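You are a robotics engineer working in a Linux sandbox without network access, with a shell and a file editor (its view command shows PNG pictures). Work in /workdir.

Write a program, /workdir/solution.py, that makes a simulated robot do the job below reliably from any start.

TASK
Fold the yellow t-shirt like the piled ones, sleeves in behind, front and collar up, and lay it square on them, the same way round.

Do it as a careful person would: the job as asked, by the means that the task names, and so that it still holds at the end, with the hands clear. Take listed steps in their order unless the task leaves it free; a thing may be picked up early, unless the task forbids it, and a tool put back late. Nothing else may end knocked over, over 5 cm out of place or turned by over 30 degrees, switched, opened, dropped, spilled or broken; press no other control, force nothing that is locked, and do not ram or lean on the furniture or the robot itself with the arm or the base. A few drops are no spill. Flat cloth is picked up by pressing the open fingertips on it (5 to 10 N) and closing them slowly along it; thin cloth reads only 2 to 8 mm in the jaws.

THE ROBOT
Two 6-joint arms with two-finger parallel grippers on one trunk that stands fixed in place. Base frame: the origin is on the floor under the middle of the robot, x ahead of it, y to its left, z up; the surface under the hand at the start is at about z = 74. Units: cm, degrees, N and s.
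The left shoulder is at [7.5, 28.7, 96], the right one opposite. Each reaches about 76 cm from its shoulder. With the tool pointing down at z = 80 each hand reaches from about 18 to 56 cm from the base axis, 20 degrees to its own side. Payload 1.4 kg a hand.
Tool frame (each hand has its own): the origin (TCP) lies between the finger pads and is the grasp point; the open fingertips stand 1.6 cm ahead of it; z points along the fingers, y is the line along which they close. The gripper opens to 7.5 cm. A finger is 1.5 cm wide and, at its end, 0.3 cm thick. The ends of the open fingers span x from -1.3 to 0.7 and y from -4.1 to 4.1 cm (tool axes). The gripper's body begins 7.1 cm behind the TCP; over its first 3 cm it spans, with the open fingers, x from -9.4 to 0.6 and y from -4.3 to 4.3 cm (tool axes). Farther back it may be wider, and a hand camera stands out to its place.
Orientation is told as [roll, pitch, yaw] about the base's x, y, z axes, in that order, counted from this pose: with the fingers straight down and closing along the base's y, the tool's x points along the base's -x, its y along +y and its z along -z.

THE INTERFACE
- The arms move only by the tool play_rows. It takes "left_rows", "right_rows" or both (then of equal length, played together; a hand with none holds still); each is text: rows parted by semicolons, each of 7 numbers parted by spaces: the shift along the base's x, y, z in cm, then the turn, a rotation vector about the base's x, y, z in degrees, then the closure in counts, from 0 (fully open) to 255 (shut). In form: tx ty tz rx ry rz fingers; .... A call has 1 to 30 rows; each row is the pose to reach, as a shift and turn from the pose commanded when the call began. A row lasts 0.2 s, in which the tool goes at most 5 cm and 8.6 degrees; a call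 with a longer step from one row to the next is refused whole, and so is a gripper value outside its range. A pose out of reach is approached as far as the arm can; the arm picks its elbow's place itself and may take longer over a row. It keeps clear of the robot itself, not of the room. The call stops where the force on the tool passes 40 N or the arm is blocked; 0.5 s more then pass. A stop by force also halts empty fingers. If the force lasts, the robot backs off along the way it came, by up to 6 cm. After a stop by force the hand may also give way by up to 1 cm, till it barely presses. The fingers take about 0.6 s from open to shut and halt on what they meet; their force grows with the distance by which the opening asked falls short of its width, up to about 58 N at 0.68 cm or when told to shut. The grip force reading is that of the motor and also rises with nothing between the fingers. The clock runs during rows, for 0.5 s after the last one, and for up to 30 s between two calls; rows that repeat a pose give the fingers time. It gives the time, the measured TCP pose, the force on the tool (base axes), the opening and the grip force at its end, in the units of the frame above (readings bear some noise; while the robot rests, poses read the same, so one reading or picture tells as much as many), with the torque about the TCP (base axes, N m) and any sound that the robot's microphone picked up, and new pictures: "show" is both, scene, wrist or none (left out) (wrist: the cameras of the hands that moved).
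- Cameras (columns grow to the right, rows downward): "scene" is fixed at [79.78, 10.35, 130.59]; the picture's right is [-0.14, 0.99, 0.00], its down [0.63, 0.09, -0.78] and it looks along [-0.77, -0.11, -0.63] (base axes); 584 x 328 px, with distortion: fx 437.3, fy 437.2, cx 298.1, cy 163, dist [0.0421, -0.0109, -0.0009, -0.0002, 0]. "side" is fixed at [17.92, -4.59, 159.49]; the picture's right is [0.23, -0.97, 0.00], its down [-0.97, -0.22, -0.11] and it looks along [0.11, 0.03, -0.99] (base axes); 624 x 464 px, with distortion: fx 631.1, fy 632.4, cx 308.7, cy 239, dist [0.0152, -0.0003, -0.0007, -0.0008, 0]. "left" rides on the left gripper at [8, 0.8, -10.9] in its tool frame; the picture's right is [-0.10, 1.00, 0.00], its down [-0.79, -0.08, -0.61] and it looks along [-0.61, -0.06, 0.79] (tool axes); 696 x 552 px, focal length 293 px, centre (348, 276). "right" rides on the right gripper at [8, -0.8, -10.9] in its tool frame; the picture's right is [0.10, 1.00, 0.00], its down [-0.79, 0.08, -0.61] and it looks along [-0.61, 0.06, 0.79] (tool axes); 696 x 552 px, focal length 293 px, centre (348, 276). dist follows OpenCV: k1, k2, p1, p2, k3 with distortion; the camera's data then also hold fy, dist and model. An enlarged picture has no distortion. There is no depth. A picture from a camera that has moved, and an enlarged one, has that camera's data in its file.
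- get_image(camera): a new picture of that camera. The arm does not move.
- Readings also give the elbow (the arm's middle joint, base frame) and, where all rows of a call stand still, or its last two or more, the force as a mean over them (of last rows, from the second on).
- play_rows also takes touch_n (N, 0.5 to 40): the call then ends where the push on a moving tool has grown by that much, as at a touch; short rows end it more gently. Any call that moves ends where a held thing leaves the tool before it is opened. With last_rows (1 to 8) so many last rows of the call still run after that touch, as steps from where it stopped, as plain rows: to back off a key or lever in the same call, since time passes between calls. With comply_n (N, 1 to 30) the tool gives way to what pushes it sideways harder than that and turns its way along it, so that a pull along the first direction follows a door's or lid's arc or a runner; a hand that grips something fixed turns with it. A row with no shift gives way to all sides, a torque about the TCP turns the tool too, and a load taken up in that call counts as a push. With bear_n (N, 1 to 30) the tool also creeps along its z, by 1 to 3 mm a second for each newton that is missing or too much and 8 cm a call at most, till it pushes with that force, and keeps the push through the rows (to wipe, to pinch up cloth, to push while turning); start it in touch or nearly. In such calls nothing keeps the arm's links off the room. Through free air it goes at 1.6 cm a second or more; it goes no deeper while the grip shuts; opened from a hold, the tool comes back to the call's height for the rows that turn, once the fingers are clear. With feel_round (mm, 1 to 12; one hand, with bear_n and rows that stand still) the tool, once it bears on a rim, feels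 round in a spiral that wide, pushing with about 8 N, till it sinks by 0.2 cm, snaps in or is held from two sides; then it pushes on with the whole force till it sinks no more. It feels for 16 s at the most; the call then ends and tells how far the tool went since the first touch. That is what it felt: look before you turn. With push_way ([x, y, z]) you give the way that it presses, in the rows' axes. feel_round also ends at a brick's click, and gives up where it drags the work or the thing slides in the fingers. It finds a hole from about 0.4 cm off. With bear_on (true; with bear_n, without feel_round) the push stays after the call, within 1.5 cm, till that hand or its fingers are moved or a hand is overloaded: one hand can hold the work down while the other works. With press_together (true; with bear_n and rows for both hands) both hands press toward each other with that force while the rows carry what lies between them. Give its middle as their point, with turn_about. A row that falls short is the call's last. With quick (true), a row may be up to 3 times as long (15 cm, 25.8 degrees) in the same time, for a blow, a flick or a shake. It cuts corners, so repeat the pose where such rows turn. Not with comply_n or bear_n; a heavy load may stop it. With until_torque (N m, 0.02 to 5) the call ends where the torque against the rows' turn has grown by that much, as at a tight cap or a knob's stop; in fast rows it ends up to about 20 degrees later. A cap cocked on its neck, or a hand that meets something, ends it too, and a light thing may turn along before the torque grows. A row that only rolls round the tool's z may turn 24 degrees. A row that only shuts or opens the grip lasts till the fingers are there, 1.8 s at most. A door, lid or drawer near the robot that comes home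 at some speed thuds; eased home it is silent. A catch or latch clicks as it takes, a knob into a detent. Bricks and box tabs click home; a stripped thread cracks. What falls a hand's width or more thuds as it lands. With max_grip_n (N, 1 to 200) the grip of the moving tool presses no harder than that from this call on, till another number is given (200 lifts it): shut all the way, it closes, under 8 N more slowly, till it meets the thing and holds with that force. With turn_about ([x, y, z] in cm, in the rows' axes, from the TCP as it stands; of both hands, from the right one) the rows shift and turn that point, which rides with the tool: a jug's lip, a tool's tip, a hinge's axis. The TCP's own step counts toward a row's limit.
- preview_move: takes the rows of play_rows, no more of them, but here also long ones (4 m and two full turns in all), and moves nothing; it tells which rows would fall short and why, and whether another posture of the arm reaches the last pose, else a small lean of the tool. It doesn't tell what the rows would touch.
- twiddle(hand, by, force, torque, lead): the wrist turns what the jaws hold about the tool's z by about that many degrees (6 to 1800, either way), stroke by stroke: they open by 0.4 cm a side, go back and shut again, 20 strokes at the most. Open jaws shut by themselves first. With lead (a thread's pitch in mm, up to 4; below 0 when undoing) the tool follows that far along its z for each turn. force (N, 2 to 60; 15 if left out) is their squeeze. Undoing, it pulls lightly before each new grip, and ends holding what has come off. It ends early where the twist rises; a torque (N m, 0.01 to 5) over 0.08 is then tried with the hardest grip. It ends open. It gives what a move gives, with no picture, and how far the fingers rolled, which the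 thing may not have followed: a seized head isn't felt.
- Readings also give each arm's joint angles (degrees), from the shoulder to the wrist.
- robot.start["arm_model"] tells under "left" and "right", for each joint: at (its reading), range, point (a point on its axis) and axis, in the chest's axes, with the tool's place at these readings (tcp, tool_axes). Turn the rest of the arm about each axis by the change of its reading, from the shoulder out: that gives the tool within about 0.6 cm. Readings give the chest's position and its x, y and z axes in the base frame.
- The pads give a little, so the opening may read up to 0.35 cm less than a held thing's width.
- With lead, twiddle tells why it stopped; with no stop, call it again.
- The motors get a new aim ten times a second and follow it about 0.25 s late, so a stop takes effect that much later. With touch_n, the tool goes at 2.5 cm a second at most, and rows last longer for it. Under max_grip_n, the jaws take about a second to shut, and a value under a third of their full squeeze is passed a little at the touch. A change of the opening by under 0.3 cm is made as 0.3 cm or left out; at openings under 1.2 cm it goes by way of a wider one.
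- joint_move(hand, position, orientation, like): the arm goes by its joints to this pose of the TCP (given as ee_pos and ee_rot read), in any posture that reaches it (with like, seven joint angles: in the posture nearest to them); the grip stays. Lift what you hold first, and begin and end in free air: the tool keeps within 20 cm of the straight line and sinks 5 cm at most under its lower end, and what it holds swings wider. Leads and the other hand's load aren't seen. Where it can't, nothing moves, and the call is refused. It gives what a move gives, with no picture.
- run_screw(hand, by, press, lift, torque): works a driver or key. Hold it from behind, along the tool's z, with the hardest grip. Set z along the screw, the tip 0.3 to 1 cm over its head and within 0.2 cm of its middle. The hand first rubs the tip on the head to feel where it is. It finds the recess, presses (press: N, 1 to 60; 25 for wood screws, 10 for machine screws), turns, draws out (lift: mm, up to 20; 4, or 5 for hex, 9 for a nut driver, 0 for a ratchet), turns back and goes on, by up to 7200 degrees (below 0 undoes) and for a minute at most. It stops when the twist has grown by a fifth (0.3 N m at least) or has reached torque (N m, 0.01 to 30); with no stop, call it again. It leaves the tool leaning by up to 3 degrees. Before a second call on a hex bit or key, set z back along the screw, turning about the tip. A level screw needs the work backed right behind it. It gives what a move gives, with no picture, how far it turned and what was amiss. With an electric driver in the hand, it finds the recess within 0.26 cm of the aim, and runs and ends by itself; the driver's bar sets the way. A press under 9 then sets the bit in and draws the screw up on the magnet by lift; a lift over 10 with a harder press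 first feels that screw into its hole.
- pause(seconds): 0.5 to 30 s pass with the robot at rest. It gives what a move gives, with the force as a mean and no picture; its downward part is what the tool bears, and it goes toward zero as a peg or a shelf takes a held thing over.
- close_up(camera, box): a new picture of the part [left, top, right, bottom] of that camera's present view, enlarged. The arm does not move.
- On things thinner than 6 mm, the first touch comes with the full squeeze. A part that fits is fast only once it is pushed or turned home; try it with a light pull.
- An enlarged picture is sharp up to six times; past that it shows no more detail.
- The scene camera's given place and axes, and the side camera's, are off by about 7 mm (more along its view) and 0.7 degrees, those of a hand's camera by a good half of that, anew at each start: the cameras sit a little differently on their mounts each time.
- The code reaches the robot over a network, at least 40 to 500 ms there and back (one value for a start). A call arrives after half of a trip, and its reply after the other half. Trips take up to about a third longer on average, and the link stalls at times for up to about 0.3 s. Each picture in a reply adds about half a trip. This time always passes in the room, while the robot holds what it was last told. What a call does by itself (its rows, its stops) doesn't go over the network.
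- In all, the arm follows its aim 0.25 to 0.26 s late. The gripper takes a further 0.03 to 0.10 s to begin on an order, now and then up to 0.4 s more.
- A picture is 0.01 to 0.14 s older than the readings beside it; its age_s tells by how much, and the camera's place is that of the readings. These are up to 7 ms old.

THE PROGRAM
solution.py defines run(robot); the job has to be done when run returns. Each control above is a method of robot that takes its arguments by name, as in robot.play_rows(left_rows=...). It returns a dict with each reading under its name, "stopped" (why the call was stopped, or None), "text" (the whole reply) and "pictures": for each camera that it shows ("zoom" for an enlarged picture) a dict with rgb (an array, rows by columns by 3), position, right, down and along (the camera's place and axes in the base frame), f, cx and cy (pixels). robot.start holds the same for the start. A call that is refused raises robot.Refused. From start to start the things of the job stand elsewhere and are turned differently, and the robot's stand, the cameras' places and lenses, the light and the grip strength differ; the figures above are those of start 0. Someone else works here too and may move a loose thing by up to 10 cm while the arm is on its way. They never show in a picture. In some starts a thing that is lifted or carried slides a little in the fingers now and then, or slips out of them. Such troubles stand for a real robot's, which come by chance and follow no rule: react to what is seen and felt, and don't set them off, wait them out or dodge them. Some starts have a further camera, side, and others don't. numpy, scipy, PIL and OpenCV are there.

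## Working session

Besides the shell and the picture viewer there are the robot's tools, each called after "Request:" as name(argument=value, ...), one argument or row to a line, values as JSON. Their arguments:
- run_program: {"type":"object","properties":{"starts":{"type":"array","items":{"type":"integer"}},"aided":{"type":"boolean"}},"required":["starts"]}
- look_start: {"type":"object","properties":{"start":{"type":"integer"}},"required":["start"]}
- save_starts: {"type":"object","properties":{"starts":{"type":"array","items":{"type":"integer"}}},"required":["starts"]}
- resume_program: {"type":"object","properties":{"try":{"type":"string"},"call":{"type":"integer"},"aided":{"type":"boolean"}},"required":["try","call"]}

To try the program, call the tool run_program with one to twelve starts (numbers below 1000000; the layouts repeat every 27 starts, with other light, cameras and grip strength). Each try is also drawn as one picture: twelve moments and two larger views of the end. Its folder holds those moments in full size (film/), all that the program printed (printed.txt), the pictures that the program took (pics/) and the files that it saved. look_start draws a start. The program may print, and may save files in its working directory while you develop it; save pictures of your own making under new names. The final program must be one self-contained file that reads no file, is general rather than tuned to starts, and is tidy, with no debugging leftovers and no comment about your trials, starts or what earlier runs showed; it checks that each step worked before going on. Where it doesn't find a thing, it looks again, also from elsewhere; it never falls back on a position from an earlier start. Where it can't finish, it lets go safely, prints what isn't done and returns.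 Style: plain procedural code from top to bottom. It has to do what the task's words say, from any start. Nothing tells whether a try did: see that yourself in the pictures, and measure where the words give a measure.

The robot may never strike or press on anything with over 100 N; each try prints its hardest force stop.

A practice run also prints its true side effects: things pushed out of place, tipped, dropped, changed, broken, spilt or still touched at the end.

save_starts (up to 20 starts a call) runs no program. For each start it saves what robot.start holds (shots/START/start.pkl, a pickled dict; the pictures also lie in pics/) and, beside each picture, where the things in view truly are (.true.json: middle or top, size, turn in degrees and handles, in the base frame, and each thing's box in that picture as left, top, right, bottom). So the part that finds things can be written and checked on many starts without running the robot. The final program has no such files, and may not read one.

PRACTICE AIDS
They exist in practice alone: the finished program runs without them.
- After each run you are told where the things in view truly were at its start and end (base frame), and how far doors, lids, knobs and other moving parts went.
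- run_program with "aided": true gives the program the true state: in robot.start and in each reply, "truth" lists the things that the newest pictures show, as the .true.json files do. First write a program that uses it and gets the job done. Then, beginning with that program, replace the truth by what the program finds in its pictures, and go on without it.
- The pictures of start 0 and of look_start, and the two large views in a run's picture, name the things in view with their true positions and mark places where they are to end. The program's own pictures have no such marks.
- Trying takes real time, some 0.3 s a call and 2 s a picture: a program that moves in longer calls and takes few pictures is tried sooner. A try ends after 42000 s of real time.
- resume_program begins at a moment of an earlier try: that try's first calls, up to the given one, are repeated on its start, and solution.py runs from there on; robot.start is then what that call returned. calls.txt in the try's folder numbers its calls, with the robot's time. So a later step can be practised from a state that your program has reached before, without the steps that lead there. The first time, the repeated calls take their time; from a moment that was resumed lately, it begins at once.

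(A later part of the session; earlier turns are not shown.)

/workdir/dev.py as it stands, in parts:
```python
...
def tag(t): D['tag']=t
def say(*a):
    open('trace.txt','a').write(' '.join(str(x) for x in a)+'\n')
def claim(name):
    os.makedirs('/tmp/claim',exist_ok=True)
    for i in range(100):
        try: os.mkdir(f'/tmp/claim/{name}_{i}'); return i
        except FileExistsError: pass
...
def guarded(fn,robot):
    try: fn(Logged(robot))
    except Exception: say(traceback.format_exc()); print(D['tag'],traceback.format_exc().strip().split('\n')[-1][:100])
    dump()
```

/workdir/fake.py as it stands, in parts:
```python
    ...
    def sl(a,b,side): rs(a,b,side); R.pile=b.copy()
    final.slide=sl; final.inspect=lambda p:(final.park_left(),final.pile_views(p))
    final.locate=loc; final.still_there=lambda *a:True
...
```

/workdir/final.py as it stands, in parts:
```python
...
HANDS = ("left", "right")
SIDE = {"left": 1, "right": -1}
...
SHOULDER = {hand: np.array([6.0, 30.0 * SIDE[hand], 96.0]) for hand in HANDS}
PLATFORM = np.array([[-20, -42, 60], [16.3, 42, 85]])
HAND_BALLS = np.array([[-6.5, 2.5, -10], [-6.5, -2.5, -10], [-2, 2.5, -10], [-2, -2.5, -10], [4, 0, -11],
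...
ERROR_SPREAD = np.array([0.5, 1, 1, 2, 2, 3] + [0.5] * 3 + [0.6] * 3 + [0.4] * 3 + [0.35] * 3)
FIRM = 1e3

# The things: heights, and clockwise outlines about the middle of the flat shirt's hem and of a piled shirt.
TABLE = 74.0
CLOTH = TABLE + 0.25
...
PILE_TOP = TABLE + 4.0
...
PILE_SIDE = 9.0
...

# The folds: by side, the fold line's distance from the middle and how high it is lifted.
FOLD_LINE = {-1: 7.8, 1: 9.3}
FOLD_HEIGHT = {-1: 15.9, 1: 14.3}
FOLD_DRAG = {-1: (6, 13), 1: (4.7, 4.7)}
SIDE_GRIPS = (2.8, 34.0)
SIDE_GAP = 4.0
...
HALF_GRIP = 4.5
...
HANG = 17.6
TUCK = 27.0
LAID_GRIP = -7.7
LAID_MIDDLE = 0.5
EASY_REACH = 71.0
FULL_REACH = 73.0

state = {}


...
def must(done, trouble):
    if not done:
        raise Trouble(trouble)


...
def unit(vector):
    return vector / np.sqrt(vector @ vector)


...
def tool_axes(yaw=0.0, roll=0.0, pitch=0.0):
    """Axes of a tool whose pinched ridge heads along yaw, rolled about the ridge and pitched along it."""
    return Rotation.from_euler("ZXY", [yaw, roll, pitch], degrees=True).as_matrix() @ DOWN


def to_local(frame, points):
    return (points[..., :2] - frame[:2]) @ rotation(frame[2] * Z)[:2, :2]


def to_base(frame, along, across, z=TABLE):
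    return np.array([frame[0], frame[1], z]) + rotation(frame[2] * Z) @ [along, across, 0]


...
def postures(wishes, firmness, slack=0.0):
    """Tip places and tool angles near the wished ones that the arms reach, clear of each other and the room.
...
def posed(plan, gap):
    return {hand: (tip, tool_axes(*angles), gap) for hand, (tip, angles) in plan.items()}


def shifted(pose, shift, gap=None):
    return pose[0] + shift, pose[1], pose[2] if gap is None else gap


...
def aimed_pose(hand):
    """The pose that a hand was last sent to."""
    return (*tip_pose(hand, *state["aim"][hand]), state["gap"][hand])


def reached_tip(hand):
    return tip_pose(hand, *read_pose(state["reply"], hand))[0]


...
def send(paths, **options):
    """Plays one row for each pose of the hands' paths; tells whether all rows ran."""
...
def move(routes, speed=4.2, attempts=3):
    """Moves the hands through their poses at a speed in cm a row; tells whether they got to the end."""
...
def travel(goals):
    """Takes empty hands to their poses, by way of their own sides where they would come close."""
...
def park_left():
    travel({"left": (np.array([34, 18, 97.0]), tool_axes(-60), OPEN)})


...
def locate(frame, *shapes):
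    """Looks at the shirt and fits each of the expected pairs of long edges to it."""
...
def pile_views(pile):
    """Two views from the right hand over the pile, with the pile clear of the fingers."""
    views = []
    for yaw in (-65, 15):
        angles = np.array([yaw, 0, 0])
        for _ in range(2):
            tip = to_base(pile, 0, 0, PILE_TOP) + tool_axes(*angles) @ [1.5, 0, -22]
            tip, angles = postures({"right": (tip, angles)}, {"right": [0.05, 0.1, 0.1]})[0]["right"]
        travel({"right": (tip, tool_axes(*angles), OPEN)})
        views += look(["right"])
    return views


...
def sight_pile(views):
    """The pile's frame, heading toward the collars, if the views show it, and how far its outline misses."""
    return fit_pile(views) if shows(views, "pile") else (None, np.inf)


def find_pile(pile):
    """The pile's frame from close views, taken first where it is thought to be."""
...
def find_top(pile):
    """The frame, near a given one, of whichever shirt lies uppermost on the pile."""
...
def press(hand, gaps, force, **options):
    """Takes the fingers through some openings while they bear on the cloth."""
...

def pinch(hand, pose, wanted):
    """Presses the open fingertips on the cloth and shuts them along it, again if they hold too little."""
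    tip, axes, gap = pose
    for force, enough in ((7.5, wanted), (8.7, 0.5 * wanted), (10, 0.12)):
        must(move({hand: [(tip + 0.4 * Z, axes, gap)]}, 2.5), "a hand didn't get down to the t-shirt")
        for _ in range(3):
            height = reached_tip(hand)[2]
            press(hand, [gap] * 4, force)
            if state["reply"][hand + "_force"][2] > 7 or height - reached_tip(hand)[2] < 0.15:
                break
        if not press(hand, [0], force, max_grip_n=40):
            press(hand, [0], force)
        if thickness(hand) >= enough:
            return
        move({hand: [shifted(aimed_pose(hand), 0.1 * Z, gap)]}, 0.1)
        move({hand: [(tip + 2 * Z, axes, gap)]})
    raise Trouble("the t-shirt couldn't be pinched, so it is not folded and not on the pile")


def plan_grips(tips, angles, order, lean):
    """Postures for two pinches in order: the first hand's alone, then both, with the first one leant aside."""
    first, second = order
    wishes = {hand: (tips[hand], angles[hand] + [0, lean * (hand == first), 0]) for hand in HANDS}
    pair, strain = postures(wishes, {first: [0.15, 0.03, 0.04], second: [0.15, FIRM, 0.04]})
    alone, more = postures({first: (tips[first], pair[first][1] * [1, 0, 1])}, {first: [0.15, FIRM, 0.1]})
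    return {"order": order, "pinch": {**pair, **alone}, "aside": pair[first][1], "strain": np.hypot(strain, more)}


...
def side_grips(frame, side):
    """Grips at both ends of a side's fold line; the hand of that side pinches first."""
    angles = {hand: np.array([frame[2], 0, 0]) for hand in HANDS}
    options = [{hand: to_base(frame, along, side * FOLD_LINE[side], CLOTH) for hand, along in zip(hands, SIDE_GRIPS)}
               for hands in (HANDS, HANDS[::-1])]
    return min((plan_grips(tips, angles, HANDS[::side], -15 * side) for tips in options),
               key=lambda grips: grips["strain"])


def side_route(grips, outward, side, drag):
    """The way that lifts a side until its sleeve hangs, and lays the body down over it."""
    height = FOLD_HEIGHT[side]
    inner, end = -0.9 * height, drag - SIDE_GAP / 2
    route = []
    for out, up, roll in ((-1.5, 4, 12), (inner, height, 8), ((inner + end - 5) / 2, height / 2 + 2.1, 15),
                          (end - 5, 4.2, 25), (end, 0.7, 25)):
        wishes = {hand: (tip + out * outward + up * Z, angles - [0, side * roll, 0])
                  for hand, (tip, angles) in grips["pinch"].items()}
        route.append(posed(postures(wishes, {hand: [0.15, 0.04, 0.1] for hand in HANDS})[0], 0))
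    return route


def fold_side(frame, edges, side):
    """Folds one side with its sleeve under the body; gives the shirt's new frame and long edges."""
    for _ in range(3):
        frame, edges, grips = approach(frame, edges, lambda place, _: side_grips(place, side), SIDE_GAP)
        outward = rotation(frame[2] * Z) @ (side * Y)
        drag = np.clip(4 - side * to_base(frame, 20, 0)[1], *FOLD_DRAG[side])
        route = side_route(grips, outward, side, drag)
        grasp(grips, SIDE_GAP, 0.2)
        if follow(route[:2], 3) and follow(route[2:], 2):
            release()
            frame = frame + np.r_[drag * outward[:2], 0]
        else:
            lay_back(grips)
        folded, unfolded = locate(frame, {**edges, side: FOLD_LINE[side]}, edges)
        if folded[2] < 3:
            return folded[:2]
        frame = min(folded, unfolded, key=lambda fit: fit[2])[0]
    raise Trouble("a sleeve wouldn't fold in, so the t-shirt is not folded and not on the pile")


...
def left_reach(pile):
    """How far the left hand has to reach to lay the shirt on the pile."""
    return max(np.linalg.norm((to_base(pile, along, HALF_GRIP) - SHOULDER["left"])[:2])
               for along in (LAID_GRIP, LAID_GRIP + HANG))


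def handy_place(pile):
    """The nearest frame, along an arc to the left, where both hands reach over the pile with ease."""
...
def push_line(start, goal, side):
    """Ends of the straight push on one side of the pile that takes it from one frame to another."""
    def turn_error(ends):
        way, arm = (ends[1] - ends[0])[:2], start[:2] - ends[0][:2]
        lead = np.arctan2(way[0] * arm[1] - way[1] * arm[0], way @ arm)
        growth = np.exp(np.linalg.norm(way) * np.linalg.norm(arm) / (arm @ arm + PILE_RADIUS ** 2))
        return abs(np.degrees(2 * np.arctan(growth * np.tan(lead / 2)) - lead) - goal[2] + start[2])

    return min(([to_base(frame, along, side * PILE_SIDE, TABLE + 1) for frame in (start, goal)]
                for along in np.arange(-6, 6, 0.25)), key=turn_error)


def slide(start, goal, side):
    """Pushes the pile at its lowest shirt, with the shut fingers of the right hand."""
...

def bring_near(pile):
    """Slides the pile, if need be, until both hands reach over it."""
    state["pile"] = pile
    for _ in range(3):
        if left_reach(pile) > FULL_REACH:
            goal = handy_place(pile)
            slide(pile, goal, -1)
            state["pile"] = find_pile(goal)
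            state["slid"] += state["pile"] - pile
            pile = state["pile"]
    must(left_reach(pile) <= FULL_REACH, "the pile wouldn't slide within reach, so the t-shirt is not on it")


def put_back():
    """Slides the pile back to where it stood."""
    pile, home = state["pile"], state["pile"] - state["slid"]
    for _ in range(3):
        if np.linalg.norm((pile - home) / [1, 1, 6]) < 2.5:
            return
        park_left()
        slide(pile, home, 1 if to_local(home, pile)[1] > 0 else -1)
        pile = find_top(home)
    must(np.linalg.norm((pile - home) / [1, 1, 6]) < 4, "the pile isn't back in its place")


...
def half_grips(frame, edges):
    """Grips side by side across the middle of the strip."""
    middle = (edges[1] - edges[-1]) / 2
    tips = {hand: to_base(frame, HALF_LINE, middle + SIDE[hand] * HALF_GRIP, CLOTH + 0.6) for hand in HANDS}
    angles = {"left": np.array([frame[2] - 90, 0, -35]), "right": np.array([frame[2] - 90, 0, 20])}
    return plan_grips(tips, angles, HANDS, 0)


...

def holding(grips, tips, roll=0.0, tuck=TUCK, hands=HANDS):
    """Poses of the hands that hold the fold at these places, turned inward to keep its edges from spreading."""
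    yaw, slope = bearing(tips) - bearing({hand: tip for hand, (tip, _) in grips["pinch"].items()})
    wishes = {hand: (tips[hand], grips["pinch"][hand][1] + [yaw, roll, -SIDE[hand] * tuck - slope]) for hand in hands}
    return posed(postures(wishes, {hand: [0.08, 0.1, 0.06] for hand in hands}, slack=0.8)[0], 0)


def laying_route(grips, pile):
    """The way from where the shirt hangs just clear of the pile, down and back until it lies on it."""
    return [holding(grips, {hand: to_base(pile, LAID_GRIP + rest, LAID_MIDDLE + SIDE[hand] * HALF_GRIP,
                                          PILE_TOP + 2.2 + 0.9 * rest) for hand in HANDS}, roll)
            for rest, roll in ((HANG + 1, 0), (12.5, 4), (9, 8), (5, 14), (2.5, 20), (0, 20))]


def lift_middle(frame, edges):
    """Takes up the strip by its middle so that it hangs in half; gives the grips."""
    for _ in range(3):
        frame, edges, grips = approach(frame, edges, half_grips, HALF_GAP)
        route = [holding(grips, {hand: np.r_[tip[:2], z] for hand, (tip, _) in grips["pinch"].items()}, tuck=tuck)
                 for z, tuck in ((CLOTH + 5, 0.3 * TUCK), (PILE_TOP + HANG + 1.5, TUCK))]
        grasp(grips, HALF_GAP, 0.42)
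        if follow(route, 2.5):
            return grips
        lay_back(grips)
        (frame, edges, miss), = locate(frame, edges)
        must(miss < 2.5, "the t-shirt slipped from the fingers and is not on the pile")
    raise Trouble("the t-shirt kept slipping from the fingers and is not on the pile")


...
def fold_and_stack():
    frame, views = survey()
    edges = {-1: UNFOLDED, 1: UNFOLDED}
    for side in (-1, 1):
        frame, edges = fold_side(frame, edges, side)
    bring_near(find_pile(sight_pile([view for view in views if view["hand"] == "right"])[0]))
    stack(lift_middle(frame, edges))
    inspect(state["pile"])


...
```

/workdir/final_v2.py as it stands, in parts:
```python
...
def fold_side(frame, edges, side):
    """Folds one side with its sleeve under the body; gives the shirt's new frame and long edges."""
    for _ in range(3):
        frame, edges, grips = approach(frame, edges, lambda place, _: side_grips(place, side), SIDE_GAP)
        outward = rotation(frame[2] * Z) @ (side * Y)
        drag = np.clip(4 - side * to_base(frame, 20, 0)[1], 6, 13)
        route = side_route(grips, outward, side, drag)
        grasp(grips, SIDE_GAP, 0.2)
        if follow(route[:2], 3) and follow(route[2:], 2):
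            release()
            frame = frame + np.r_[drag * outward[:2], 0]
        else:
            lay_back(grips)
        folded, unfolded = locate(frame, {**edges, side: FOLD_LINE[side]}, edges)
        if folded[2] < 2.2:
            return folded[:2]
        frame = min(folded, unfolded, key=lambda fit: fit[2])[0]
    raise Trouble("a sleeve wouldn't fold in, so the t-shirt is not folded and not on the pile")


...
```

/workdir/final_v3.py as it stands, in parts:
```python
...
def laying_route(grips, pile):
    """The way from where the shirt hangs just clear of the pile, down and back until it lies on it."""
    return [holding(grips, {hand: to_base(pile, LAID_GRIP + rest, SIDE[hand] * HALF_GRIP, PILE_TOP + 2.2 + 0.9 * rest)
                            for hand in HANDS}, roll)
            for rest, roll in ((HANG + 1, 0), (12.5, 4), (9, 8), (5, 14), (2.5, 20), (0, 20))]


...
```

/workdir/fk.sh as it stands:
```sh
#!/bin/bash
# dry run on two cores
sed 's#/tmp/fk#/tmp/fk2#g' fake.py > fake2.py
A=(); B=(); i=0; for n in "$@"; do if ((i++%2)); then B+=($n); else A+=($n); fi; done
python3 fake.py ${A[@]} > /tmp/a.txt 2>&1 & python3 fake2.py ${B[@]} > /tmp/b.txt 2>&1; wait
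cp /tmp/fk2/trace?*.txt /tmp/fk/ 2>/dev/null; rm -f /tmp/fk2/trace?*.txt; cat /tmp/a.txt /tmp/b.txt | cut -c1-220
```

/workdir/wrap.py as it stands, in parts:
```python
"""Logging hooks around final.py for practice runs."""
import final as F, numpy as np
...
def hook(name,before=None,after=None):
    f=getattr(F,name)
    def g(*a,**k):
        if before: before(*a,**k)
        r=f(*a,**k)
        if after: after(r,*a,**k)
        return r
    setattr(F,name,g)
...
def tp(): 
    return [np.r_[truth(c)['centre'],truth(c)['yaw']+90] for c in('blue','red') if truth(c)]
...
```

```bash
cd /workdir && cp final.py final_v4.py && python3 - <<'E'
s=open('final.py').read()
def rep(a,b,n=1):
    global s
    assert s.count(a)==n,(a,s.count(a)); s=s.replace(a,b)
rep("[16.3, 42, 85]","[17.6, 42, 85]")
rep("""# The folds: by side, the fold line's distance from the middle and how high it is lifted.
FOLD_LINE = {-1: 7.8, 1: 9.3}
FOLD_HEIGHT = {-1: 15.9, 1: 14.3}
FOLD_DRAG = {-1: (6, 13), 1: (4.7, 4.7)}""","""# The folds: by side, the fold line's distance from the middle, how far it is lifted inward and up, and the least and
# most by which the shirt is drawn along as it is laid down.
FOLD_LINE = {-1: 7.8, 1: 9.3}
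FOLD_LIFT = {-1: (14.3, 15.9), 1: (17.0, 14.3)}
FOLD_DRAG = {-1: (6, 13), 1: (2.5, 2.5)}""")
rep("TUCK = 27.0\nLAID_GRIP = -7.7\nLAID_MIDDLE = 0.5\n","TUCK = 22.0\nLAID_GRIP = -7.4\n")
rep("FULL_REACH = 73.0\n","FULL_REACH = 73.0\nNEAREST_GRIP = 23.0\nFARTHEST_GRIP = 62.5\n")
rep("""    height = FOLD_HEIGHT[side]
    inner, end = -0.9 * height, drag - SIDE_GAP / 2
    route = []
    for out, up, roll in ((-1.5, 4, 12), (inner, height, 8), ((inner + end - 5) / 2, height / 2 + 2.1, 15),""","""    inward, height = FOLD_LIFT[side]
    end = drag - SIDE_GAP / 2
    route = []
    for out, up, roll in ((-1.5, 4, 12), (-inward, height, 8), ((end - 5 - inward) / 2, height / 2 + 2.1, 15),""")
rep("if folded[2] < 3:","if folded[2] < 2.2:")
rep("""def pinch(hand, pose, wanted):""","""def bear_down(hand, pose, force):
    \"\"\"Sets the fingertips on the cloth at a pose and presses them on it.\"\"\"
    must(move({hand: [shifted(pose, 0.4 * Z)]}, 2.5), "a hand didn't get down to the cloth, so the job is left undone")
    for _ in range(3):
        height = reached_tip(hand)[2]
        press(hand, [pose[2]] * 4, force)
        if state["reply"][hand + "_force"][2] > 7 or height - reached_tip(hand)[2] < 0.15:
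            break


def draw(tips, shift):
    \"\"\"Presses the fingertips on a thing at these places and draws it along the table.\"\"\"
    wishes = {hand: (tip, np.zeros(3)) for hand, tip in tips.items()}
    poses = posed(postures(wishes, {hand: [0.05, 0.3, 0.1] for hand in tips})[0], 3)
    travel({hand: shifted(pose, 6 * Z) for hand, pose in poses.items()})
    for hand, pose in poses.items():
        bear_down(hand, pose, 7)
    way = shift + DRAW_LAG * unit(shift)
    send({hand: [shifted(aimed_pose(hand), share * way) for share in np.r_[1:10, 9] / 9] for hand in tips},
         bear_n=7, push_way=[0, 0, -1])
    move({hand: [(reached_tip(hand) + up * Z, *poses[hand][1:]) for up in (2, 10)] for hand in tips})


def pinch(hand, pose, wanted):""")
rep("""        must(move({hand: [(tip + 0.4 * Z, axes, gap)]}, 2.5), "a hand didn't get down to the t-shirt")
        for _ in range(3):
            height = reached_tip(hand)[2]
            press(hand, [gap] * 4, force)
            if state["reply"][hand + "_force"][2] > 7 or height - reached_tip(hand)[2] < 0.15:
                break
        if not press""","""        bear_down(hand, pose, force)
        if not press""")
rep("FIRM = 1e3\n","FIRM = 1e3\nDRAW_LAG = 1.6\n")
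rep("""    wishes = {hand: (tips[hand], angles[hand] + [0, lean * (hand == first), 0]) for hand in HANDS}
    pair, strain = postures(wishes, {first: [0.15, 0.03, 0.04], second: [0.15, FIRM, 0.04]})
    alone, more = postures({first: (tips[first], pair[first][1] * [1, 0, 1])}, {first: [0.15, FIRM, 0.1]})
""","""    wishes = {first: (tips[first], angles[first] + lean), second: (tips[second], angles[second])}
    pair, strain = postures(wishes, {first: [0.15, 0.03, 0.04], second: [0.15, FIRM, 0.04]})
    upright = np.where([False, True, lean[2] != 0], angles[first], pair[first][1])
    alone, more = postures({first: (tips[first], upright)}, {first: [0.15, FIRM, 0.1]})
""")
rep("HANDS[::side], -15 * side)","HANDS[::side], [0, -15 * side, 0])")
rep("""np.array([frame[2] - 90, 0, 20])}
    return plan_grips(tips, angles, HANDS, 0)""","""np.array([frame[2] - 90, 0, 10])}
    return plan_grips(tips, angles, HANDS[::-1], [0, 0, 10])""")
rep("def holding(grips, tips, roll=0.0, tuck=TUCK, hands=HANDS):","def holding(grips, tips, roll=0.0, tuck=1.0):")
rep("""    wishes = {hand: (tips[hand], grips["pinch"][hand][1] + [yaw, roll, -SIDE[hand] * tuck - slope]) for hand in hands}
    return posed(postures(wishes, {hand: [0.08, 0.1, 0.06] for hand in hands}, slack=0.8)[0], 0)""","""    wishes = {hand: (tips[hand], angles + [yaw, roll, -SIDE[hand] * tuck * TUCK - slope])
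              for hand, (_, angles) in grips["pinch"].items()}
    return posed(postures(wishes, {hand: [0.12, 0.07, 0.04 + 0.08 * tuck] for hand in HANDS}, slack=0.8)[0], 0)""")
rep("""    return [holding(grips, {hand: to_base(pile, LAID_GRIP + rest, LAID_MIDDLE + SIDE[hand] * HALF_GRIP,
                                          PILE_TOP + 2.2 + 0.9 * rest) for hand in HANDS}, roll)
            for rest, roll in ((HANG + 1, 0), (12.5, 4), (9, 8), (5, 14), (2.5, 20), (0, 20))]""","""    return [holding(grips, {hand: to_base(pile, LAID_GRIP + rest, SIDE[hand] * HALF_GRIP, PILE_TOP + 2.2 + 0.9 * rest)
                            for hand in HANDS}, roll, tuck)
            for rest, roll, tuck in ((HANG + 1, 0, 1), (12.5, 4, 1), (9, 8, 1), (5, 14, 0.6), (2.5, 20, 0.3), (0, 20, 0))]""")
rep("((CLOTH + 5, 0.3 * TUCK), (PILE_TOP + HANG + 1.5, TUCK))","((CLOTH + 5, 0.3), (PILE_TOP + HANG + 1.5, 1))")
rep("side * PILE_SIDE, TABLE + 1)","side * PILE_SIDE, TABLE + 1.5)")
rep("""            tip = to_base(pile, 0, 0, PILE_TOP) + tool_axes(*angles) @ [1.5, 0, -22]
""","""            tip = to_base(pile, 0, 0, PILE_TOP) + tool_axes(*angles) @ [1.5, 0, -22]
            tip[0] = max(tip[0], 32)
""")
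rep("""def fold_side(frame, edges, side):""","""def draw_shirt_near(frame, edges):
    \"\"\"Draws the flat shirt toward the robot if its shoulders are at the end of the arms' reach; gives its frame.\"\"\"
    for _ in range(2):
        beyond = to_base(frame, SIDE_GRIPS[1], 0)[0] - FARTHEST_GRIP
        if beyond > 0:
            shift = -(beyond + 5) * X
            draw({hand: to_base(frame, 3.5, SIDE[hand] * 11, CLOTH) for hand in HANDS}, shift)
            (frame, _, _), = locate(frame + shift, edges)
    return frame


def fold_side(frame, edges, side):""")
rep("""def bring_near(pile):
    \"\"\"Slides the pile, if need be, until both hands reach over it.\"\"\"
    state["pile"] = pile
    for _ in range(3):
        if left_reach(pile) > FULL_REACH:
            goal = handy_place(pile)
            slide(pile, goal, -1)
            state["pile"] = find_pile(goal)
            state["slid"] += state["pile"] - pile
            pile = state["pile"]
    must(left_reach(pile) <= FULL_REACH, "the pile wouldn't slide within reach, so the t-shirt is not on it")
""","""def note_slid(goal):
    \"\"\"Finds the pile after it was moved toward a goal, and notes how far it went.\"\"\"
    pile = find_pile(goal)
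    state["slid"] += pile - state["pile"]
    state["pile"] = pile


def bring_near():
    \"\"\"Slides the pile, if need be, until both hands reach over it.\"\"\"
    for _ in range(3):
        if left_reach(state["pile"]) > FULL_REACH:
            goal = handy_place(state["pile"])
            slide(state["pile"], goal, -1)
            note_slid(goal)
    must(left_reach(state["pile"]) <= FULL_REACH, "the pile wouldn't slide within reach, so the t-shirt is not on it")


def make_room():
    \"\"\"Draws the pile out a little, if need be, until the hands fit between its fold and the robot's platform.\"\"\"
    for _ in range(3):
        pile = state["pile"]
        lack = NEAREST_GRIP - min(to_base(pile, LAID_GRIP, across)[0] for across in (-HALF_GRIP, HALF_GRIP))
        left = MOST_DRAWN - state["slid"][0]
        if min(lack, left) > 0.9 or left < -0.6:
            shift = min(lack, left) * X
            draw({"right": to_base(pile, 0, 0, PILE_TOP) + 3 * unit(shift)}, shift)
            note_slid(pile + shift)
""")
rep("FARTHEST_GRIP = 62.5\n","FARTHEST_GRIP = 62.5\nMOST_DRAWN = 3.7\n")
rep("""        if np.linalg.norm((pile - home) / [1, 1, 6]) < 2.5:
            return
        park_left()
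        slide(pile, home, 1 if to_local(home, pile)[1] > 0 else -1)
        pile = find_top(home)
    must(np.linalg.norm((pile - home) / [1, 1, 6]) < 4, "the pile isn't back in its place")""","""        aside = to_local(home, pile)[1]
        if np.hypot(aside, (pile - home)[2] / 8) > 2.2:
            park_left()
            slide(pile, home, np.sign(aside))
            pile = find_top(home)
    must(np.linalg.norm((pile - home)[:2]) < 4.8 and abs(pile - home)[2] < 25, "the pile isn't back in its place")""")
rep("""    for side in (-1, 1):
        frame, edges = fold_side(frame, edges, side)
    bring_near(find_pile(sight_pile([view for view in views if view["hand"] == "right"])[0]))
""","""    frame = draw_shirt_near(frame, edges)
    for side in (-1, 1):
        frame, edges = fold_side(frame, edges, side)
    state["pile"] = find_pile(sight_pile([view for view in views if view["hand"] == "right"])[0])
    bring_near()
    make_room()
""")
open('final.py','w').write(s)
f=open('fake.py').read()
f=f.replace("    final.slide=sl;","    rd=final.draw\n    def dr(t,sh):\n        rd(t,sh)\n        if len(t)==1: R.pile=R.pile+sh\n    final.draw=dr\n    final.slide=sl;")
open('fake.py','w').write(f)
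w=open('wrap.py').read()
w+="hook('draw',lambda t,s:(tag('draw'),say('draw',t,s,'true',*tp())))\nhook('note_slid',None,lambda *a:say('slid',F.state['slid'],'true',*tp()))\nhook('plan_grips',None,lambda r,*a:say('grips',r['order'],{h:v[1].round() for h,v in r['pinch'].items()},r['aside'].round(),round(r['strain'],1)))\n"
open('wrap.py','w').write(w)
E
cat > solution.py <<'E'
import sys; sys.path.insert(0,'/workdir')
from wrap import *
def main(robot):
    k=claim('n')
    F.FOLD_LIFT[1],d=(((17,14.3),2.5),((16,13.5),3.3))[k%2]; F.FOLD_DRAG[1]=d,d; F.TUCK=(22,15)[k//2%2]
    say('variant',k%2,F.TUCK); print(k%2,F.TUCK,end=' ')
    F.run(robot)
def run(robot): guarded(main,robot)
E
./fk.sh 3 8 13 16 10 20 19 15 2 21; for n in 13 16 8 20; do grep -E '^(lay|draw|slid|grips)' /tmp/fk/trace$n.txt | tail -11 | cut -c1-150; done
```

```text
1 15 3 room 3 time 128 {}
1 22 13 room 3 time 114 {}
0 15 10 room 3 time 144 {'draw:room': 0.1}
1 15 19 room 3 time 99 {}
0 15 2 room 3 time 114 {}
0 22 8 room 3 time 128 {}
0 22 16 room 3 time 114 {}
0 22 20 room 3 time 101 {}
1 15 15 room 3 time 130 {}
1 22 21 room 3 time 134 {}
grips ('left', 'right') {'left': array([ 3.,  0., 14.]), 'right': array([  6.,   0., -29.])} [  3. -11.  12.] 2.5
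grips ('left', 'right') {'left': array([  0.,  -0., -15.]), 'right': array([ 0.,  0., 12.])} [  0. -29.  -4.] 1.4
draw {'right': array([ 28.21, -32.8 ,  78.  ])} [3.7 0.  0. ] true [ 25.2 -32.8  77.    6. ] [ 25.8 -32.   75.    3. ]
slid [3.73 0.   0.03] true [ 25.2 -32.8  77.    6. ] [ 25.8 -32.   75.    3. ]
grips ('right', 'left') {'right': array([-85.,  -0.,  13.]), 'left': array([-90.,  -0., -40.])} [-88.  -0.  30.] 0.9
lay r [ 40.53 -36.01  96.94] [-85.  20.  29.] l [ 39.59 -27.06  96.94] [-84.  -0. -62.]
lay r [ 34.47 -36.69  91.45] [-81.  12.  32.] l [ 33.53 -27.74  91.45] [-84.   4. -62.]
lay r [ 31.  -37.1  88.3] [-79.   9.  34.] l [ 30.06 -28.15  88.3 ] [-84.   8. -62.]
lay r [ 27.02 -37.52  84.7 ] [-79.  14.  26.] l [ 26.08 -28.57  84.7 ] [-84.  14. -53.]
lay r [ 24.58 -37.78  82.45] [-79.  20.  20.] l [ 23.64 -28.83  82.45] [-86.  19. -49.]
lay r [ 22.59 -38.05  80.2 ] [-78.  18.  24.] l [ 21.65 -29.1   80.2 ] [-91.   7. -42.]
grips ('left', 'right') {'left': array([ 7.,  0., 14.]), 'right': array([ 10.,   0., -30.])} [  7. -12.  12.] 2.6
grips ('left', 'right') {'left': array([  3.,  -0., -11.]), 'right': array([ 3.,  0., 12.])} [  3. -25.  -1.] 1.3
draw {'right': array([ 30.82, -30.3 ,  78.  ])} [3.7 0.  0. ] true [ 27.8 -30.3  77.   21. ] [ 28.  -29.2  75.   19. ]
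slid [ 3.71 -0.01 -0.  ] true [ 27.8 -30.3  77.   21. ] [ 28.  -29.2  75.   19. ]
grips ('right', 'left') {'right': array([-84.,  -0.,  12.]), 'left': array([-87.,  -0., -41.])} [-87.  -0.  28.] 0.8
lay r [ 43.56 -30.38  96.94] [-72.  23.  28.] l [ 40.32 -21.98  96.94] [-69.  -0. -63.]
lay r [ 37.89 -32.61  91.45] [-69.  15.  30.] l [ 34.64 -24.21  91.45] [-69.   4. -63.]
lay r [ 34.63 -33.9   88.3 ] [-67.  12.  32.] l [ 31.39 -25.51  88.3 ] [-69.   8. -63.]
lay r [ 30.92 -35.37  84.7 ] [-65.  14.  25.] l [ 27.68 -26.97  84.7 ] [-69.  14. -54.]
lay r [ 28.83 -36.27  82.45] [-65.  20.  19.] l [ 25.59 -27.87  82.45] [-76.  17. -53.]
lay r [ 26.64 -37.07  80.2 ] [-65.  22.  32.] l [ 23.4  -28.67  80.2 ] [-80.   4. -30.]
grips ('left', 'right') {'left': array([ -6.,  -0., -23.]), 'right': array([-6.,  0., 11.])} [ -6. -32. -11.] 1.5
slide [ 38.2  -43.9   34.04] [ 33.72 -37.27  34.04] -1 true [ 38.2 -43.9  77.   34. ] [ 38.2 -43.5  75.   31. ]
slid [-4.47  6.64 -0.16] true [ 38.2 -43.9  77.   34. ] [ 38.2 -43.5  75.   31. ]
grips ('right', 'left') {'right': array([-90.,  -0.,  13.]), 'left': array([-96.,  -0., -40.])} [-94.  -0.  30.] 0.9
lay r [ 45.46 -34.59  96.94] [-62.  32.  21.] l [ 40.45 -27.12  96.94] [-56.  -0. -62.]
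lay r [ 40.4  -38.01  91.45] [-59.  24.  21.] l [ 35.39 -30.54  91.45] [-56.   4. -62.]
lay r [ 37.5  -39.98  88.3 ] [-57.  21.  23.] l [ 32.48 -32.5   88.3 ] [-56.   8. -62.]
lay r [ 34.37 -42.27  84.7 ] [-52.  17.  23.] l [ 29.35 -34.8   84.7 ] [-60.   6. -55.]
lay r [ 32.56 -43.67  82.45] [-51.  22.  17.] l [ 27.55 -36.2   82.45] [-67.   7. -53.]
lay r [ 30.77 -45.01  80.2 ] [-50.  21.  14.] l [ 25.75 -37.54  80.2 ] [-74.   3. -53.]
slide [ 33.73 -37.26  33.88] [ 38.2  -43.9   34.04] 1.0 true [ 38.2 -43.9  77.   34. ] [ 38.2 -43.5  75.   31. ]
grips ('right', 'left') {'right': array([  9.,   0., -38.]), 'left': array([ 7., -0.,  9.])} [  6.  35. -20.] 2.2
grips ('right', 'left') {'right': array([ 7.,  0., 10.]), 'left': array([  7.,  -0., -17.])} [7. 9. 8.] 1.1
grips ('left', 'right') {'left': array([14.,  0., 22.]), 'right': array([ 23.,   0., -41.])} [ 14. -32.  22.] 3.5
grips ('left', 'right') {'left': array([  7.,  -0., -12.]), 'right': array([ 7.,  0., 10.])} [  7. -26.  -2.] 1.1
grips ('right', 'left') {'right': array([-81.,  -0.,  11.]), 'left': array([-83.,  -0., -42.])} [-83.  -0.  28.] 0.6
lay r [ 40.44 -36.04  96.94] [-119.    0.   33.] l [ 45.09 -28.33  96.94] [-109.   30.  -69.]
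lay r [ 35.46 -33.13  91.45] [-119.    4.   33.] l [ 40.12 -25.42  91.45] [-117.   13.  -65.]
lay r [ 32.55 -31.38  88.3 ] [-119.    8.   33.] l [ 37.2  -23.68  88.3 ] [-121.    8.  -64.]
lay r [ 29.12 -29.31  84.7 ] [-119.   14.   25.] l [ 33.78 -21.61  84.7 ] [-121.   14.  -55.]
lay r [ 26.98 -28.02  82.45] [-118.   19.   19.] l [ 31.64 -20.32  82.45] [-121.   20.  -51.]
lay r [ 24.84 -26.75  80.2 ] [-117.   15.    9.] l [ 29.5  -19.05  80.2 ] [-122.   19.  -61.]
```

Request:
run_program(
  starts=[3,8,12,2,13,16,10,25,15,19,20,7],
  aided=true,
)

```text
start 3: the program ran to its end; ended at 238 s after 113 calls; force stops 0; side effects: none; picture: runs/021_start3/film.png
truly, at the start (base frame, cm): yellow t-shirt middle [38.9, 0.1, 74.2], its own corners (two of the hem, then the upper outer ends) [[17.7, 14.1, 74.2], [19.2, -15.9, 74.2], [50.1, -22.3, 74.3], [47.8, 23.6, 74.3]], the middle of its top edge [56.9, 1.0, 74.2], 100% lying open; folded blue t-shirt middle [38.0, -43.0, 77.0], turned -62.0 degrees; folded red t-shirt middle [38.1, -42.2, 75.0], turned -65.0 degrees
truly, at the end (base frame, cm): yellow t-shirt middle [37.9, -43.8, 80.0], its own corners (two of the hem, then the upper outer ends) [[42.2, -39.4, 78.2], [44.3, -42.0, 78.4], [41.6, -38.2, 78.6], [44.3, -43.2, 80.0]], the middle of its top edge [47.5, -38.3, 77.7], 28% lying open; folded blue t-shirt middle [38.0, -42.6, 77.0], turned -61.0 degrees; folded red t-shirt middle [38.3, -42.3, 75.0], turned -64.0 degrees; washing basket middle [51.8, 39.8, 77.5], turned -90.0 degrees
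0 15 The folded t-shirt measures 20.9 by 18.2 cm; its edges are up to 1.5 cm off the pile's.

start 8: the program ran to its end; ended at 224 s after 113 calls; force stops 0; side effects: none; picture: runs/021_start8/film.png
truly, at the start (base frame, cm): yellow t-shirt middle [41.8, -1.7, 74.2], its own corners (two of the hem, then the upper outer ends) [[23.0, 15.4, 74.2], [19.8, -14.6, 74.2], [49.4, -25.7, 74.3], [54.2, 20.1, 74.3]], the middle of its top edge [59.7, -3.6, 74.2], 100% lying open; folded blue t-shirt middle [38.2, -43.9, 77.0], turned -56.0 degrees; folded red t-shirt middle [38.2, -43.5, 75.0], turned -59.0 degrees; washing basket middle [51.8, 39.8, 77.5], turned -90.0 degrees
truly, at the end (base frame, cm): yellow t-shirt middle [38.8, -43.7, 79.8], its own corners (two of the hem, then the upper outer ends) [[41.0, -39.2, 78.9], [44.2, -41.2, 78.3], [41.9, -39.0, 78.2], [46.3, -42.7, 79.9]], the middle of its top edge [46.4, -38.0, 78.1], 26% lying open; folded blue t-shirt middle [38.3, -43.6, 77.0], turned -56.0 degrees; folded red t-shirt middle [38.6, -43.5, 75.0], turned -58.0 degrees; washing basket middle [51.8, 39.8, 77.5], turned -90.0 degrees
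1 22 The folded t-shirt measures 19.5 by 19.0 cm; its edges are up to 1.3 cm off the pile's.

start 12: the program ran to its end; ended at 223 s after 113 calls; force stops 0; side effects: none; picture: runs/021_start12/film.png
truly, at the start (base frame, cm): yellow t-shirt middle [45.2, 1.9, 74.2], its own corners (two of the hem, then the upper outer ends) [[24.9, 17.3, 74.2], [24.5, -12.8, 74.2], [54.9, -21.3, 74.3], [55.6, 24.7, 74.3]], the middle of its top edge [63.2, 1.6, 74.2], 100% lying open; folded blue t-shirt middle [43.2, -41.2, 77.0], turned -60.0 degrees; folded red t-shirt middle [43.2, -40.6, 75.0], turned -62.0 degrees
truly, at the end (base frame, cm): yellow t-shirt middle [42.6, -41.2, 79.5], its own corners (two of the hem, then the upper outer ends) [[47.1, -30.3, 78.2], [50.0, -38.8, 80.2], [46.4, -36.6, 79.2], [48.5, -41.7, 80.9]], the middle of its top edge [51.3, -37.1, 79.0], 27% lying open; folded blue t-shirt middle [42.9, -41.1, 77.0], turned -61.0 degrees; folded red t-shirt middle [43.3, -40.9, 75.0], turned -63.0 degrees; washing basket middle [56.8, 44.8, 77.5], turned -90.0 degrees
1 15 The folded t-shirt measures 20.1 by 19.0 cm; its edges are up to 1.2 cm off the pile's.

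start 2: the program ran to its end; ended at 207 s after 104 calls; force stops 0; side effects: none; picture: runs/021_start2/film.png
truly, at the start (base frame, cm): yellow t-shirt middle [41.5, 1.6, 74.2], its own corners (two of the hem, then the upper outer ends) [[20.3, 15.7, 74.2], [21.7, -14.4, 74.2], [52.6, -20.9, 74.3], [50.5, 25.1, 74.3]], the middle of its top edge [59.5, 2.5, 74.2], 100% lying open; folded blue t-shirt middle [30.3, -39.5, 77.0], turned -64.0 degrees; folded red t-shirt middle [30.5, -38.5, 75.0], turned -67.0 degrees; washing basket middle [46.8, 44.8, 77.5], turned -90.0 degrees
truly, at the end (base frame, cm): yellow t-shirt middle [32.1, -39.2, 79.6], its own corners (two of the hem, then the upper outer ends) [[36.7, -34.1, 78.5], [37.9, -37.3, 78.5], [36.5, -35.1, 78.8], [39.6, -37.0, 78.5]], the middle of its top edge [41.5, -34.9, 77.7], 29% lying open; folded blue t-shirt middle [32.3, -39.5, 77.0], turned -64.0 degrees; folded red t-shirt middle [32.4, -38.5, 75.0], turned -67.0 degrees; washing basket middle [46.8, 44.8, 77.5], turned -90.0 degrees
1 22 The folded t-shirt measures 20.4 by 20.0 cm; its edges are up to 1.8 cm off the pile's.

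start 13: the program ran to its end; ended at 204 s after 106 calls; force stops 0; side effects: none; picture: runs/021_start13/film.png
truly, at the start (base frame, cm): yellow t-shirt middle [41.1, 5.0, 74.2], its own corners (two of the hem, then the upper outer ends) [[20.5, 20.0, 74.2], [20.7, -10.1, 74.2], [51.3, -17.9, 74.3], [51.0, 28.1, 74.3]], the middle of its top edge [59.1, 5.1, 74.2], 100% lying open; folded blue t-shirt middle [25.2, -32.8, 77.0], turned -84.0 degrees; folded red t-shirt middle [25.8, -32.0, 75.0], turned -87.0 degrees; washing basket middle [46.8, 49.8, 77.5], turned -90.0 degrees
truly, at the end (base frame, cm): yellow t-shirt middle [28.9, -33.6, 79.8], its own corners (two of the hem, then the upper outer ends) [[36.2, -28.5, 78.6], [34.3, -33.0, 78.6], [33.7, -28.5, 79.7], [36.3, -36.4, 79.4]], the middle of its top edge [39.2, -33.8, 77.7], 26% lying open; folded blue t-shirt middle [28.7, -32.8, 77.0], turned -85.0 degrees; folded red t-shirt middle [29.2, -32.1, 75.0], turned -87.0 degrees; washing basket middle [46.8, 49.8, 77.5], turned -90.0 degrees
0 15 The folded t-shirt measures 20.4 by 18.1 cm; its edges are up to 1.7 cm off the pile's.

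start 16: the program ran to its end; ended at 221 s after 104 calls; force stops 0; side effects: none; picture: runs/021_start16/film.png
truly, at the start (base frame, cm): yellow t-shirt middle [40.1, 10.1, 74.2], its own corners (two of the hem, then the upper outer ends) [[18.9, 24.2, 74.2], [20.3, -5.8, 74.2], [51.2, -12.4, 74.3], [49.1, 33.6, 74.3]], the middle of its top edge [58.1, 10.9, 74.2], 100% lying open; folded blue t-shirt middle [27.8, -30.3, 77.0], turned -69.0 degrees; folded red t-shirt middle [28.0, -29.2, 75.0], turned -71.0 degrees; washing basket middle [46.8, 49.8, 77.5], turned -90.0 degrees
truly, at the end (base frame, cm): yellow t-shirt middle [30.1, -30.5, 79.7], its own corners (two of the hem, then the upper outer ends) [[33.8, -19.8, 79.0], [35.7, -29.0, 78.8], [34.0, -28.3, 78.5], [36.5, -31.6, 80.8]], the middle of its top edge [39.5, -27.4, 78.2], 28% lying open; folded blue t-shirt middle [31.2, -30.3, 77.0], turned -69.0 degrees; folded red t-shirt middle [31.4, -29.2, 75.0], turned -71.0 degrees; washing basket middle [46.8, 49.8, 77.5], turned -90.0 degrees
0 15 The folded t-shirt measures 20.5 by 18.4 cm; its edges are up to 1.6 cm off the pile's.

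start 10: the program ran to its end; ended at 230 s after 126 calls; force stops 1, the hardest at 40 N; side effects: none; picture: runs/021_start10/film.png
truly, at the start (base frame, cm): yellow t-shirt middle [53.3, 0.3, 74.2], its own corners (two of the hem, then the upper outer ends) [[32.7, 15.2, 74.2], [32.9, -14.9, 74.2], [63.5, -22.6, 74.3], [63.2, 23.4, 74.3]], the middle of its top edge [71.3, 0.4, 74.2], 100% lying open; folded blue t-shirt middle [36.1, -40.7, 77.0], turned -90.0 degrees; folded red t-shirt middle [36.6, -40.2, 75.0], turned -93.0 degrees
truly, at the end (base frame, cm): yellow t-shirt middle [35.8, -41.0, 79.6], its own corners (two of the hem, then the upper outer ends) [[44.0, -38.2, 79.2], [42.3, -44.4, 79.3], [41.3, -38.8, 79.5], [41.2, -42.2, 80.7]], the middle of its top edge [44.2, -42.9, 78.2], 27% lying open; folded blue t-shirt middle [36.3, -40.9, 77.0], turned -94.0 degrees; folded red t-shirt middle [36.8, -40.9, 75.0], turned -97.0 degrees; washing basket middle [56.8, 44.8, 77.5], turned -90.0 degrees
1 22 The folded t-shirt measures 19.6 by 19.3 cm; its edges are up to 1.7 cm off the pile's.

start 25: the program ran to its end; ended at 206 s after 113 calls; force stops 0; side effects: none; picture: runs/021_start25/film.png
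truly, at the start (base frame, cm): yellow t-shirt middle [42.8, 1.7, 74.2], its own corners (two of the hem, then the upper outer ends) [[22.8, 17.4, 74.2], [21.8, -12.7, 74.2], [52.1, -21.6, 74.3], [53.6, 24.4, 74.3]], the middle of its top edge [60.8, 1.1, 74.2], 100% lying open; folded blue t-shirt middle [44.1, -41.9, 77.0], turned -95.0 degrees; folded red t-shirt middle [44.6, -41.4, 75.0], turned -98.0 degrees
truly, at the end (base frame, cm): yellow t-shirt middle [44.0, -42.0, 79.8], its own corners (two of the hem, then the upper outer ends) [[49.1, -40.6, 78.7], [51.3, -44.8, 79.1], [48.7, -41.9, 79.7], [50.7, -42.7, 80.1]], the middle of its top edge [53.4, -43.7, 78.2], 28% lying open; folded blue t-shirt middle [45.0, -42.7, 77.0], turned -94.0 degrees; folded red t-shirt middle [45.7, -42.3, 75.0], turned -96.0 degrees; washing basket middle [51.8, 44.8, 77.5], turned -90.0 degrees
0 22 The folded t-shirt measures 19.6 by 19.2 cm; its edges are up to 1.6 cm off the pile's.

start 15: the program ran to its end; ended at 232 s after 113 calls; force stops 0; side effects: none; picture: runs/021_start15/film.png
truly, at the start (base frame, cm): yellow t-shirt middle [41.5, -5.9, 74.2], its own corners (two of the hem, then the upper outer ends) [[20.9, 9.1, 74.2], [21.0, -21.0, 74.2], [51.6, -28.9, 74.3], [51.5, 17.1, 74.3]], the middle of its top edge [59.5, -5.8, 74.2], 100% lying open; folded blue t-shirt middle [42.1, -49.3, 77.0], turned -68.0 degrees; folded red t-shirt middle [42.3, -48.3, 75.0], turned -71.0 degrees; washing basket middle [51.8, 34.8, 77.5], turned -90.0 degrees
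truly, at the end (base frame, cm): yellow t-shirt middle [41.3, -49.3, 79.7], its own corners (two of the hem, then the upper outer ends) [[42.5, -39.5, 79.1], [47.1, -45.5, 78.8], [44.4, -45.4, 78.7], [47.2, -51.5, 80.3]], the middle of its top edge [50.4, -44.8, 78.2], 27% lying open; folded blue t-shirt middle [42.3, -48.9, 77.0], turned -64.0 degrees; folded red t-shirt middle [42.8, -48.3, 75.0], turned -67.0 degrees; washing basket middle [51.8, 34.8, 77.5], turned -90.0 degrees
0 22 The folded t-shirt measures 21.0 by 17.9 cm; its edges are up to 1.3 cm off the pile's.

start 19: the program ran to its end; ended at 181 s after 94 calls; force stops 0; side effects: none; picture: runs/021_start19/film.png
truly, at the start (base frame, cm): yellow t-shirt middle [41.2, 10.0, 74.2], its own corners (two of the hem, then the upper outer ends) [[18.0, 20.5, 74.2], [24.2, -8.9, 74.2], [55.8, -10.4, 74.3], [46.3, 34.6, 74.3]], the middle of its top edge [58.8, 13.7, 74.2], 100% lying open; folded blue t-shirt middle [32.9, -33.1, 77.0], turned -52.0 degrees; washing basket middle [46.8, 49.8, 77.5], turned -90.0 degrees; folded red t-shirt middle [32.8, -32.9, 75.0], turned -55.0 degrees
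truly, at the end (base frame, cm): yellow t-shirt middle [33.6, -34.1, 79.7], its own corners (two of the hem, then the upper outer ends) [[35.6, -25.0, 78.4], [43.8, -33.2, 78.7], [33.0, -30.0, 78.8], [40.1, -34.1, 81.1]], the middle of its top edge [42.1, -29.4, 78.4], 26% lying open; folded blue t-shirt middle [32.9, -33.1, 77.0], turned -52.0 degrees; folded red t-shirt middle [32.8, -32.9, 75.0], turned -55.0 degrees; washing basket middle [46.8, 49.8, 77.5], turned -90.0 degrees
1 15 The folded t-shirt measures 20.2 by 19.1 cm; its edges are up to 2.3 cm off the pile's.

start 20: the program ran to its end; ended at 181 s after 95 calls; force stops 0; side effects: none; picture: runs/021_start20/film.png
truly, at the start (base frame, cm): yellow t-shirt middle [42.3, 14.3, 74.2], its own corners (two of the hem, then the upper outer ends) [[20.1, 26.8, 74.2], [23.7, -3.1, 74.2], [55.0, -7.4, 74.3], [49.6, 38.3, 74.3]], the middle of its top edge [60.2, 16.4, 74.2], 100% lying open; folded blue t-shirt middle [33.5, -26.7, 77.0], turned -121.0 degrees; folded red t-shirt middle [33.6, -26.2, 75.0], turned -124.0 degrees; washing basket middle [51.8, 54.8, 77.5], turned -90.0 degrees
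truly, at the end (base frame, cm): yellow t-shirt middle [32.6, -25.4, 79.9], its own corners (two of the hem, then the upper outer ends) [[41.6, -26.4, 80.0], [37.7, -29.7, 78.8], [35.6, -26.2, 78.7], [35.0, -31.7, 80.5]], the middle of its top edge [41.9, -29.8, 78.3], 25% lying open; folded blue t-shirt middle [33.5, -26.7, 77.0], turned -121.0 degrees; folded red t-shirt middle [33.6, -26.2, 75.0], turned -124.0 degrees
0 22 The folded t-shirt measures 20.6 by 18.6 cm; its edges are up to 1.8 cm off the pile's.

start 7: the program ran to its end; ended at 205 s after 114 calls; force stops 0; side effects: none; picture: runs/021_start7/film.png
truly, at the start (base frame, cm): yellow t-shirt middle [46.0, 0.3, 74.2], its own corners (two of the hem, then the upper outer ends) [[24.8, 14.4, 74.2], [26.2, -15.7, 74.2], [57.1, -22.2, 74.3], [55.0, 23.8, 74.3]], the middle of its top edge [64.0, 1.2, 74.2], 100% lying open; folded blue t-shirt middle [40.0, -42.8, 77.0], turned -81.0 degrees; folded red t-shirt middle [40.5, -41.8, 75.0], turned -83.0 degrees
truly, at the end (base frame, cm): yellow t-shirt middle [39.1, -43.0, 79.6], its own corners (two of the hem, then the upper outer ends) [[46.1, -37.6, 78.5], [47.1, -44.0, 79.3], [44.2, -43.2, 81.7], [45.5, -42.1, 81.1]], the middle of its top edge [48.8, -42.2, 79.3], 27% lying open; folded blue t-shirt middle [40.1, -43.2, 77.0], turned -84.0 degrees; folded red t-shirt middle [40.7, -42.3, 75.0], turned -85.0 degrees; washing basket middle [56.8, 39.8, 77.5], turned -90.0 degrees
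1 15 The folded t-shirt measures 19.4 by 19.1 cm; its edges are up to 1.5 cm off the pile's.
```

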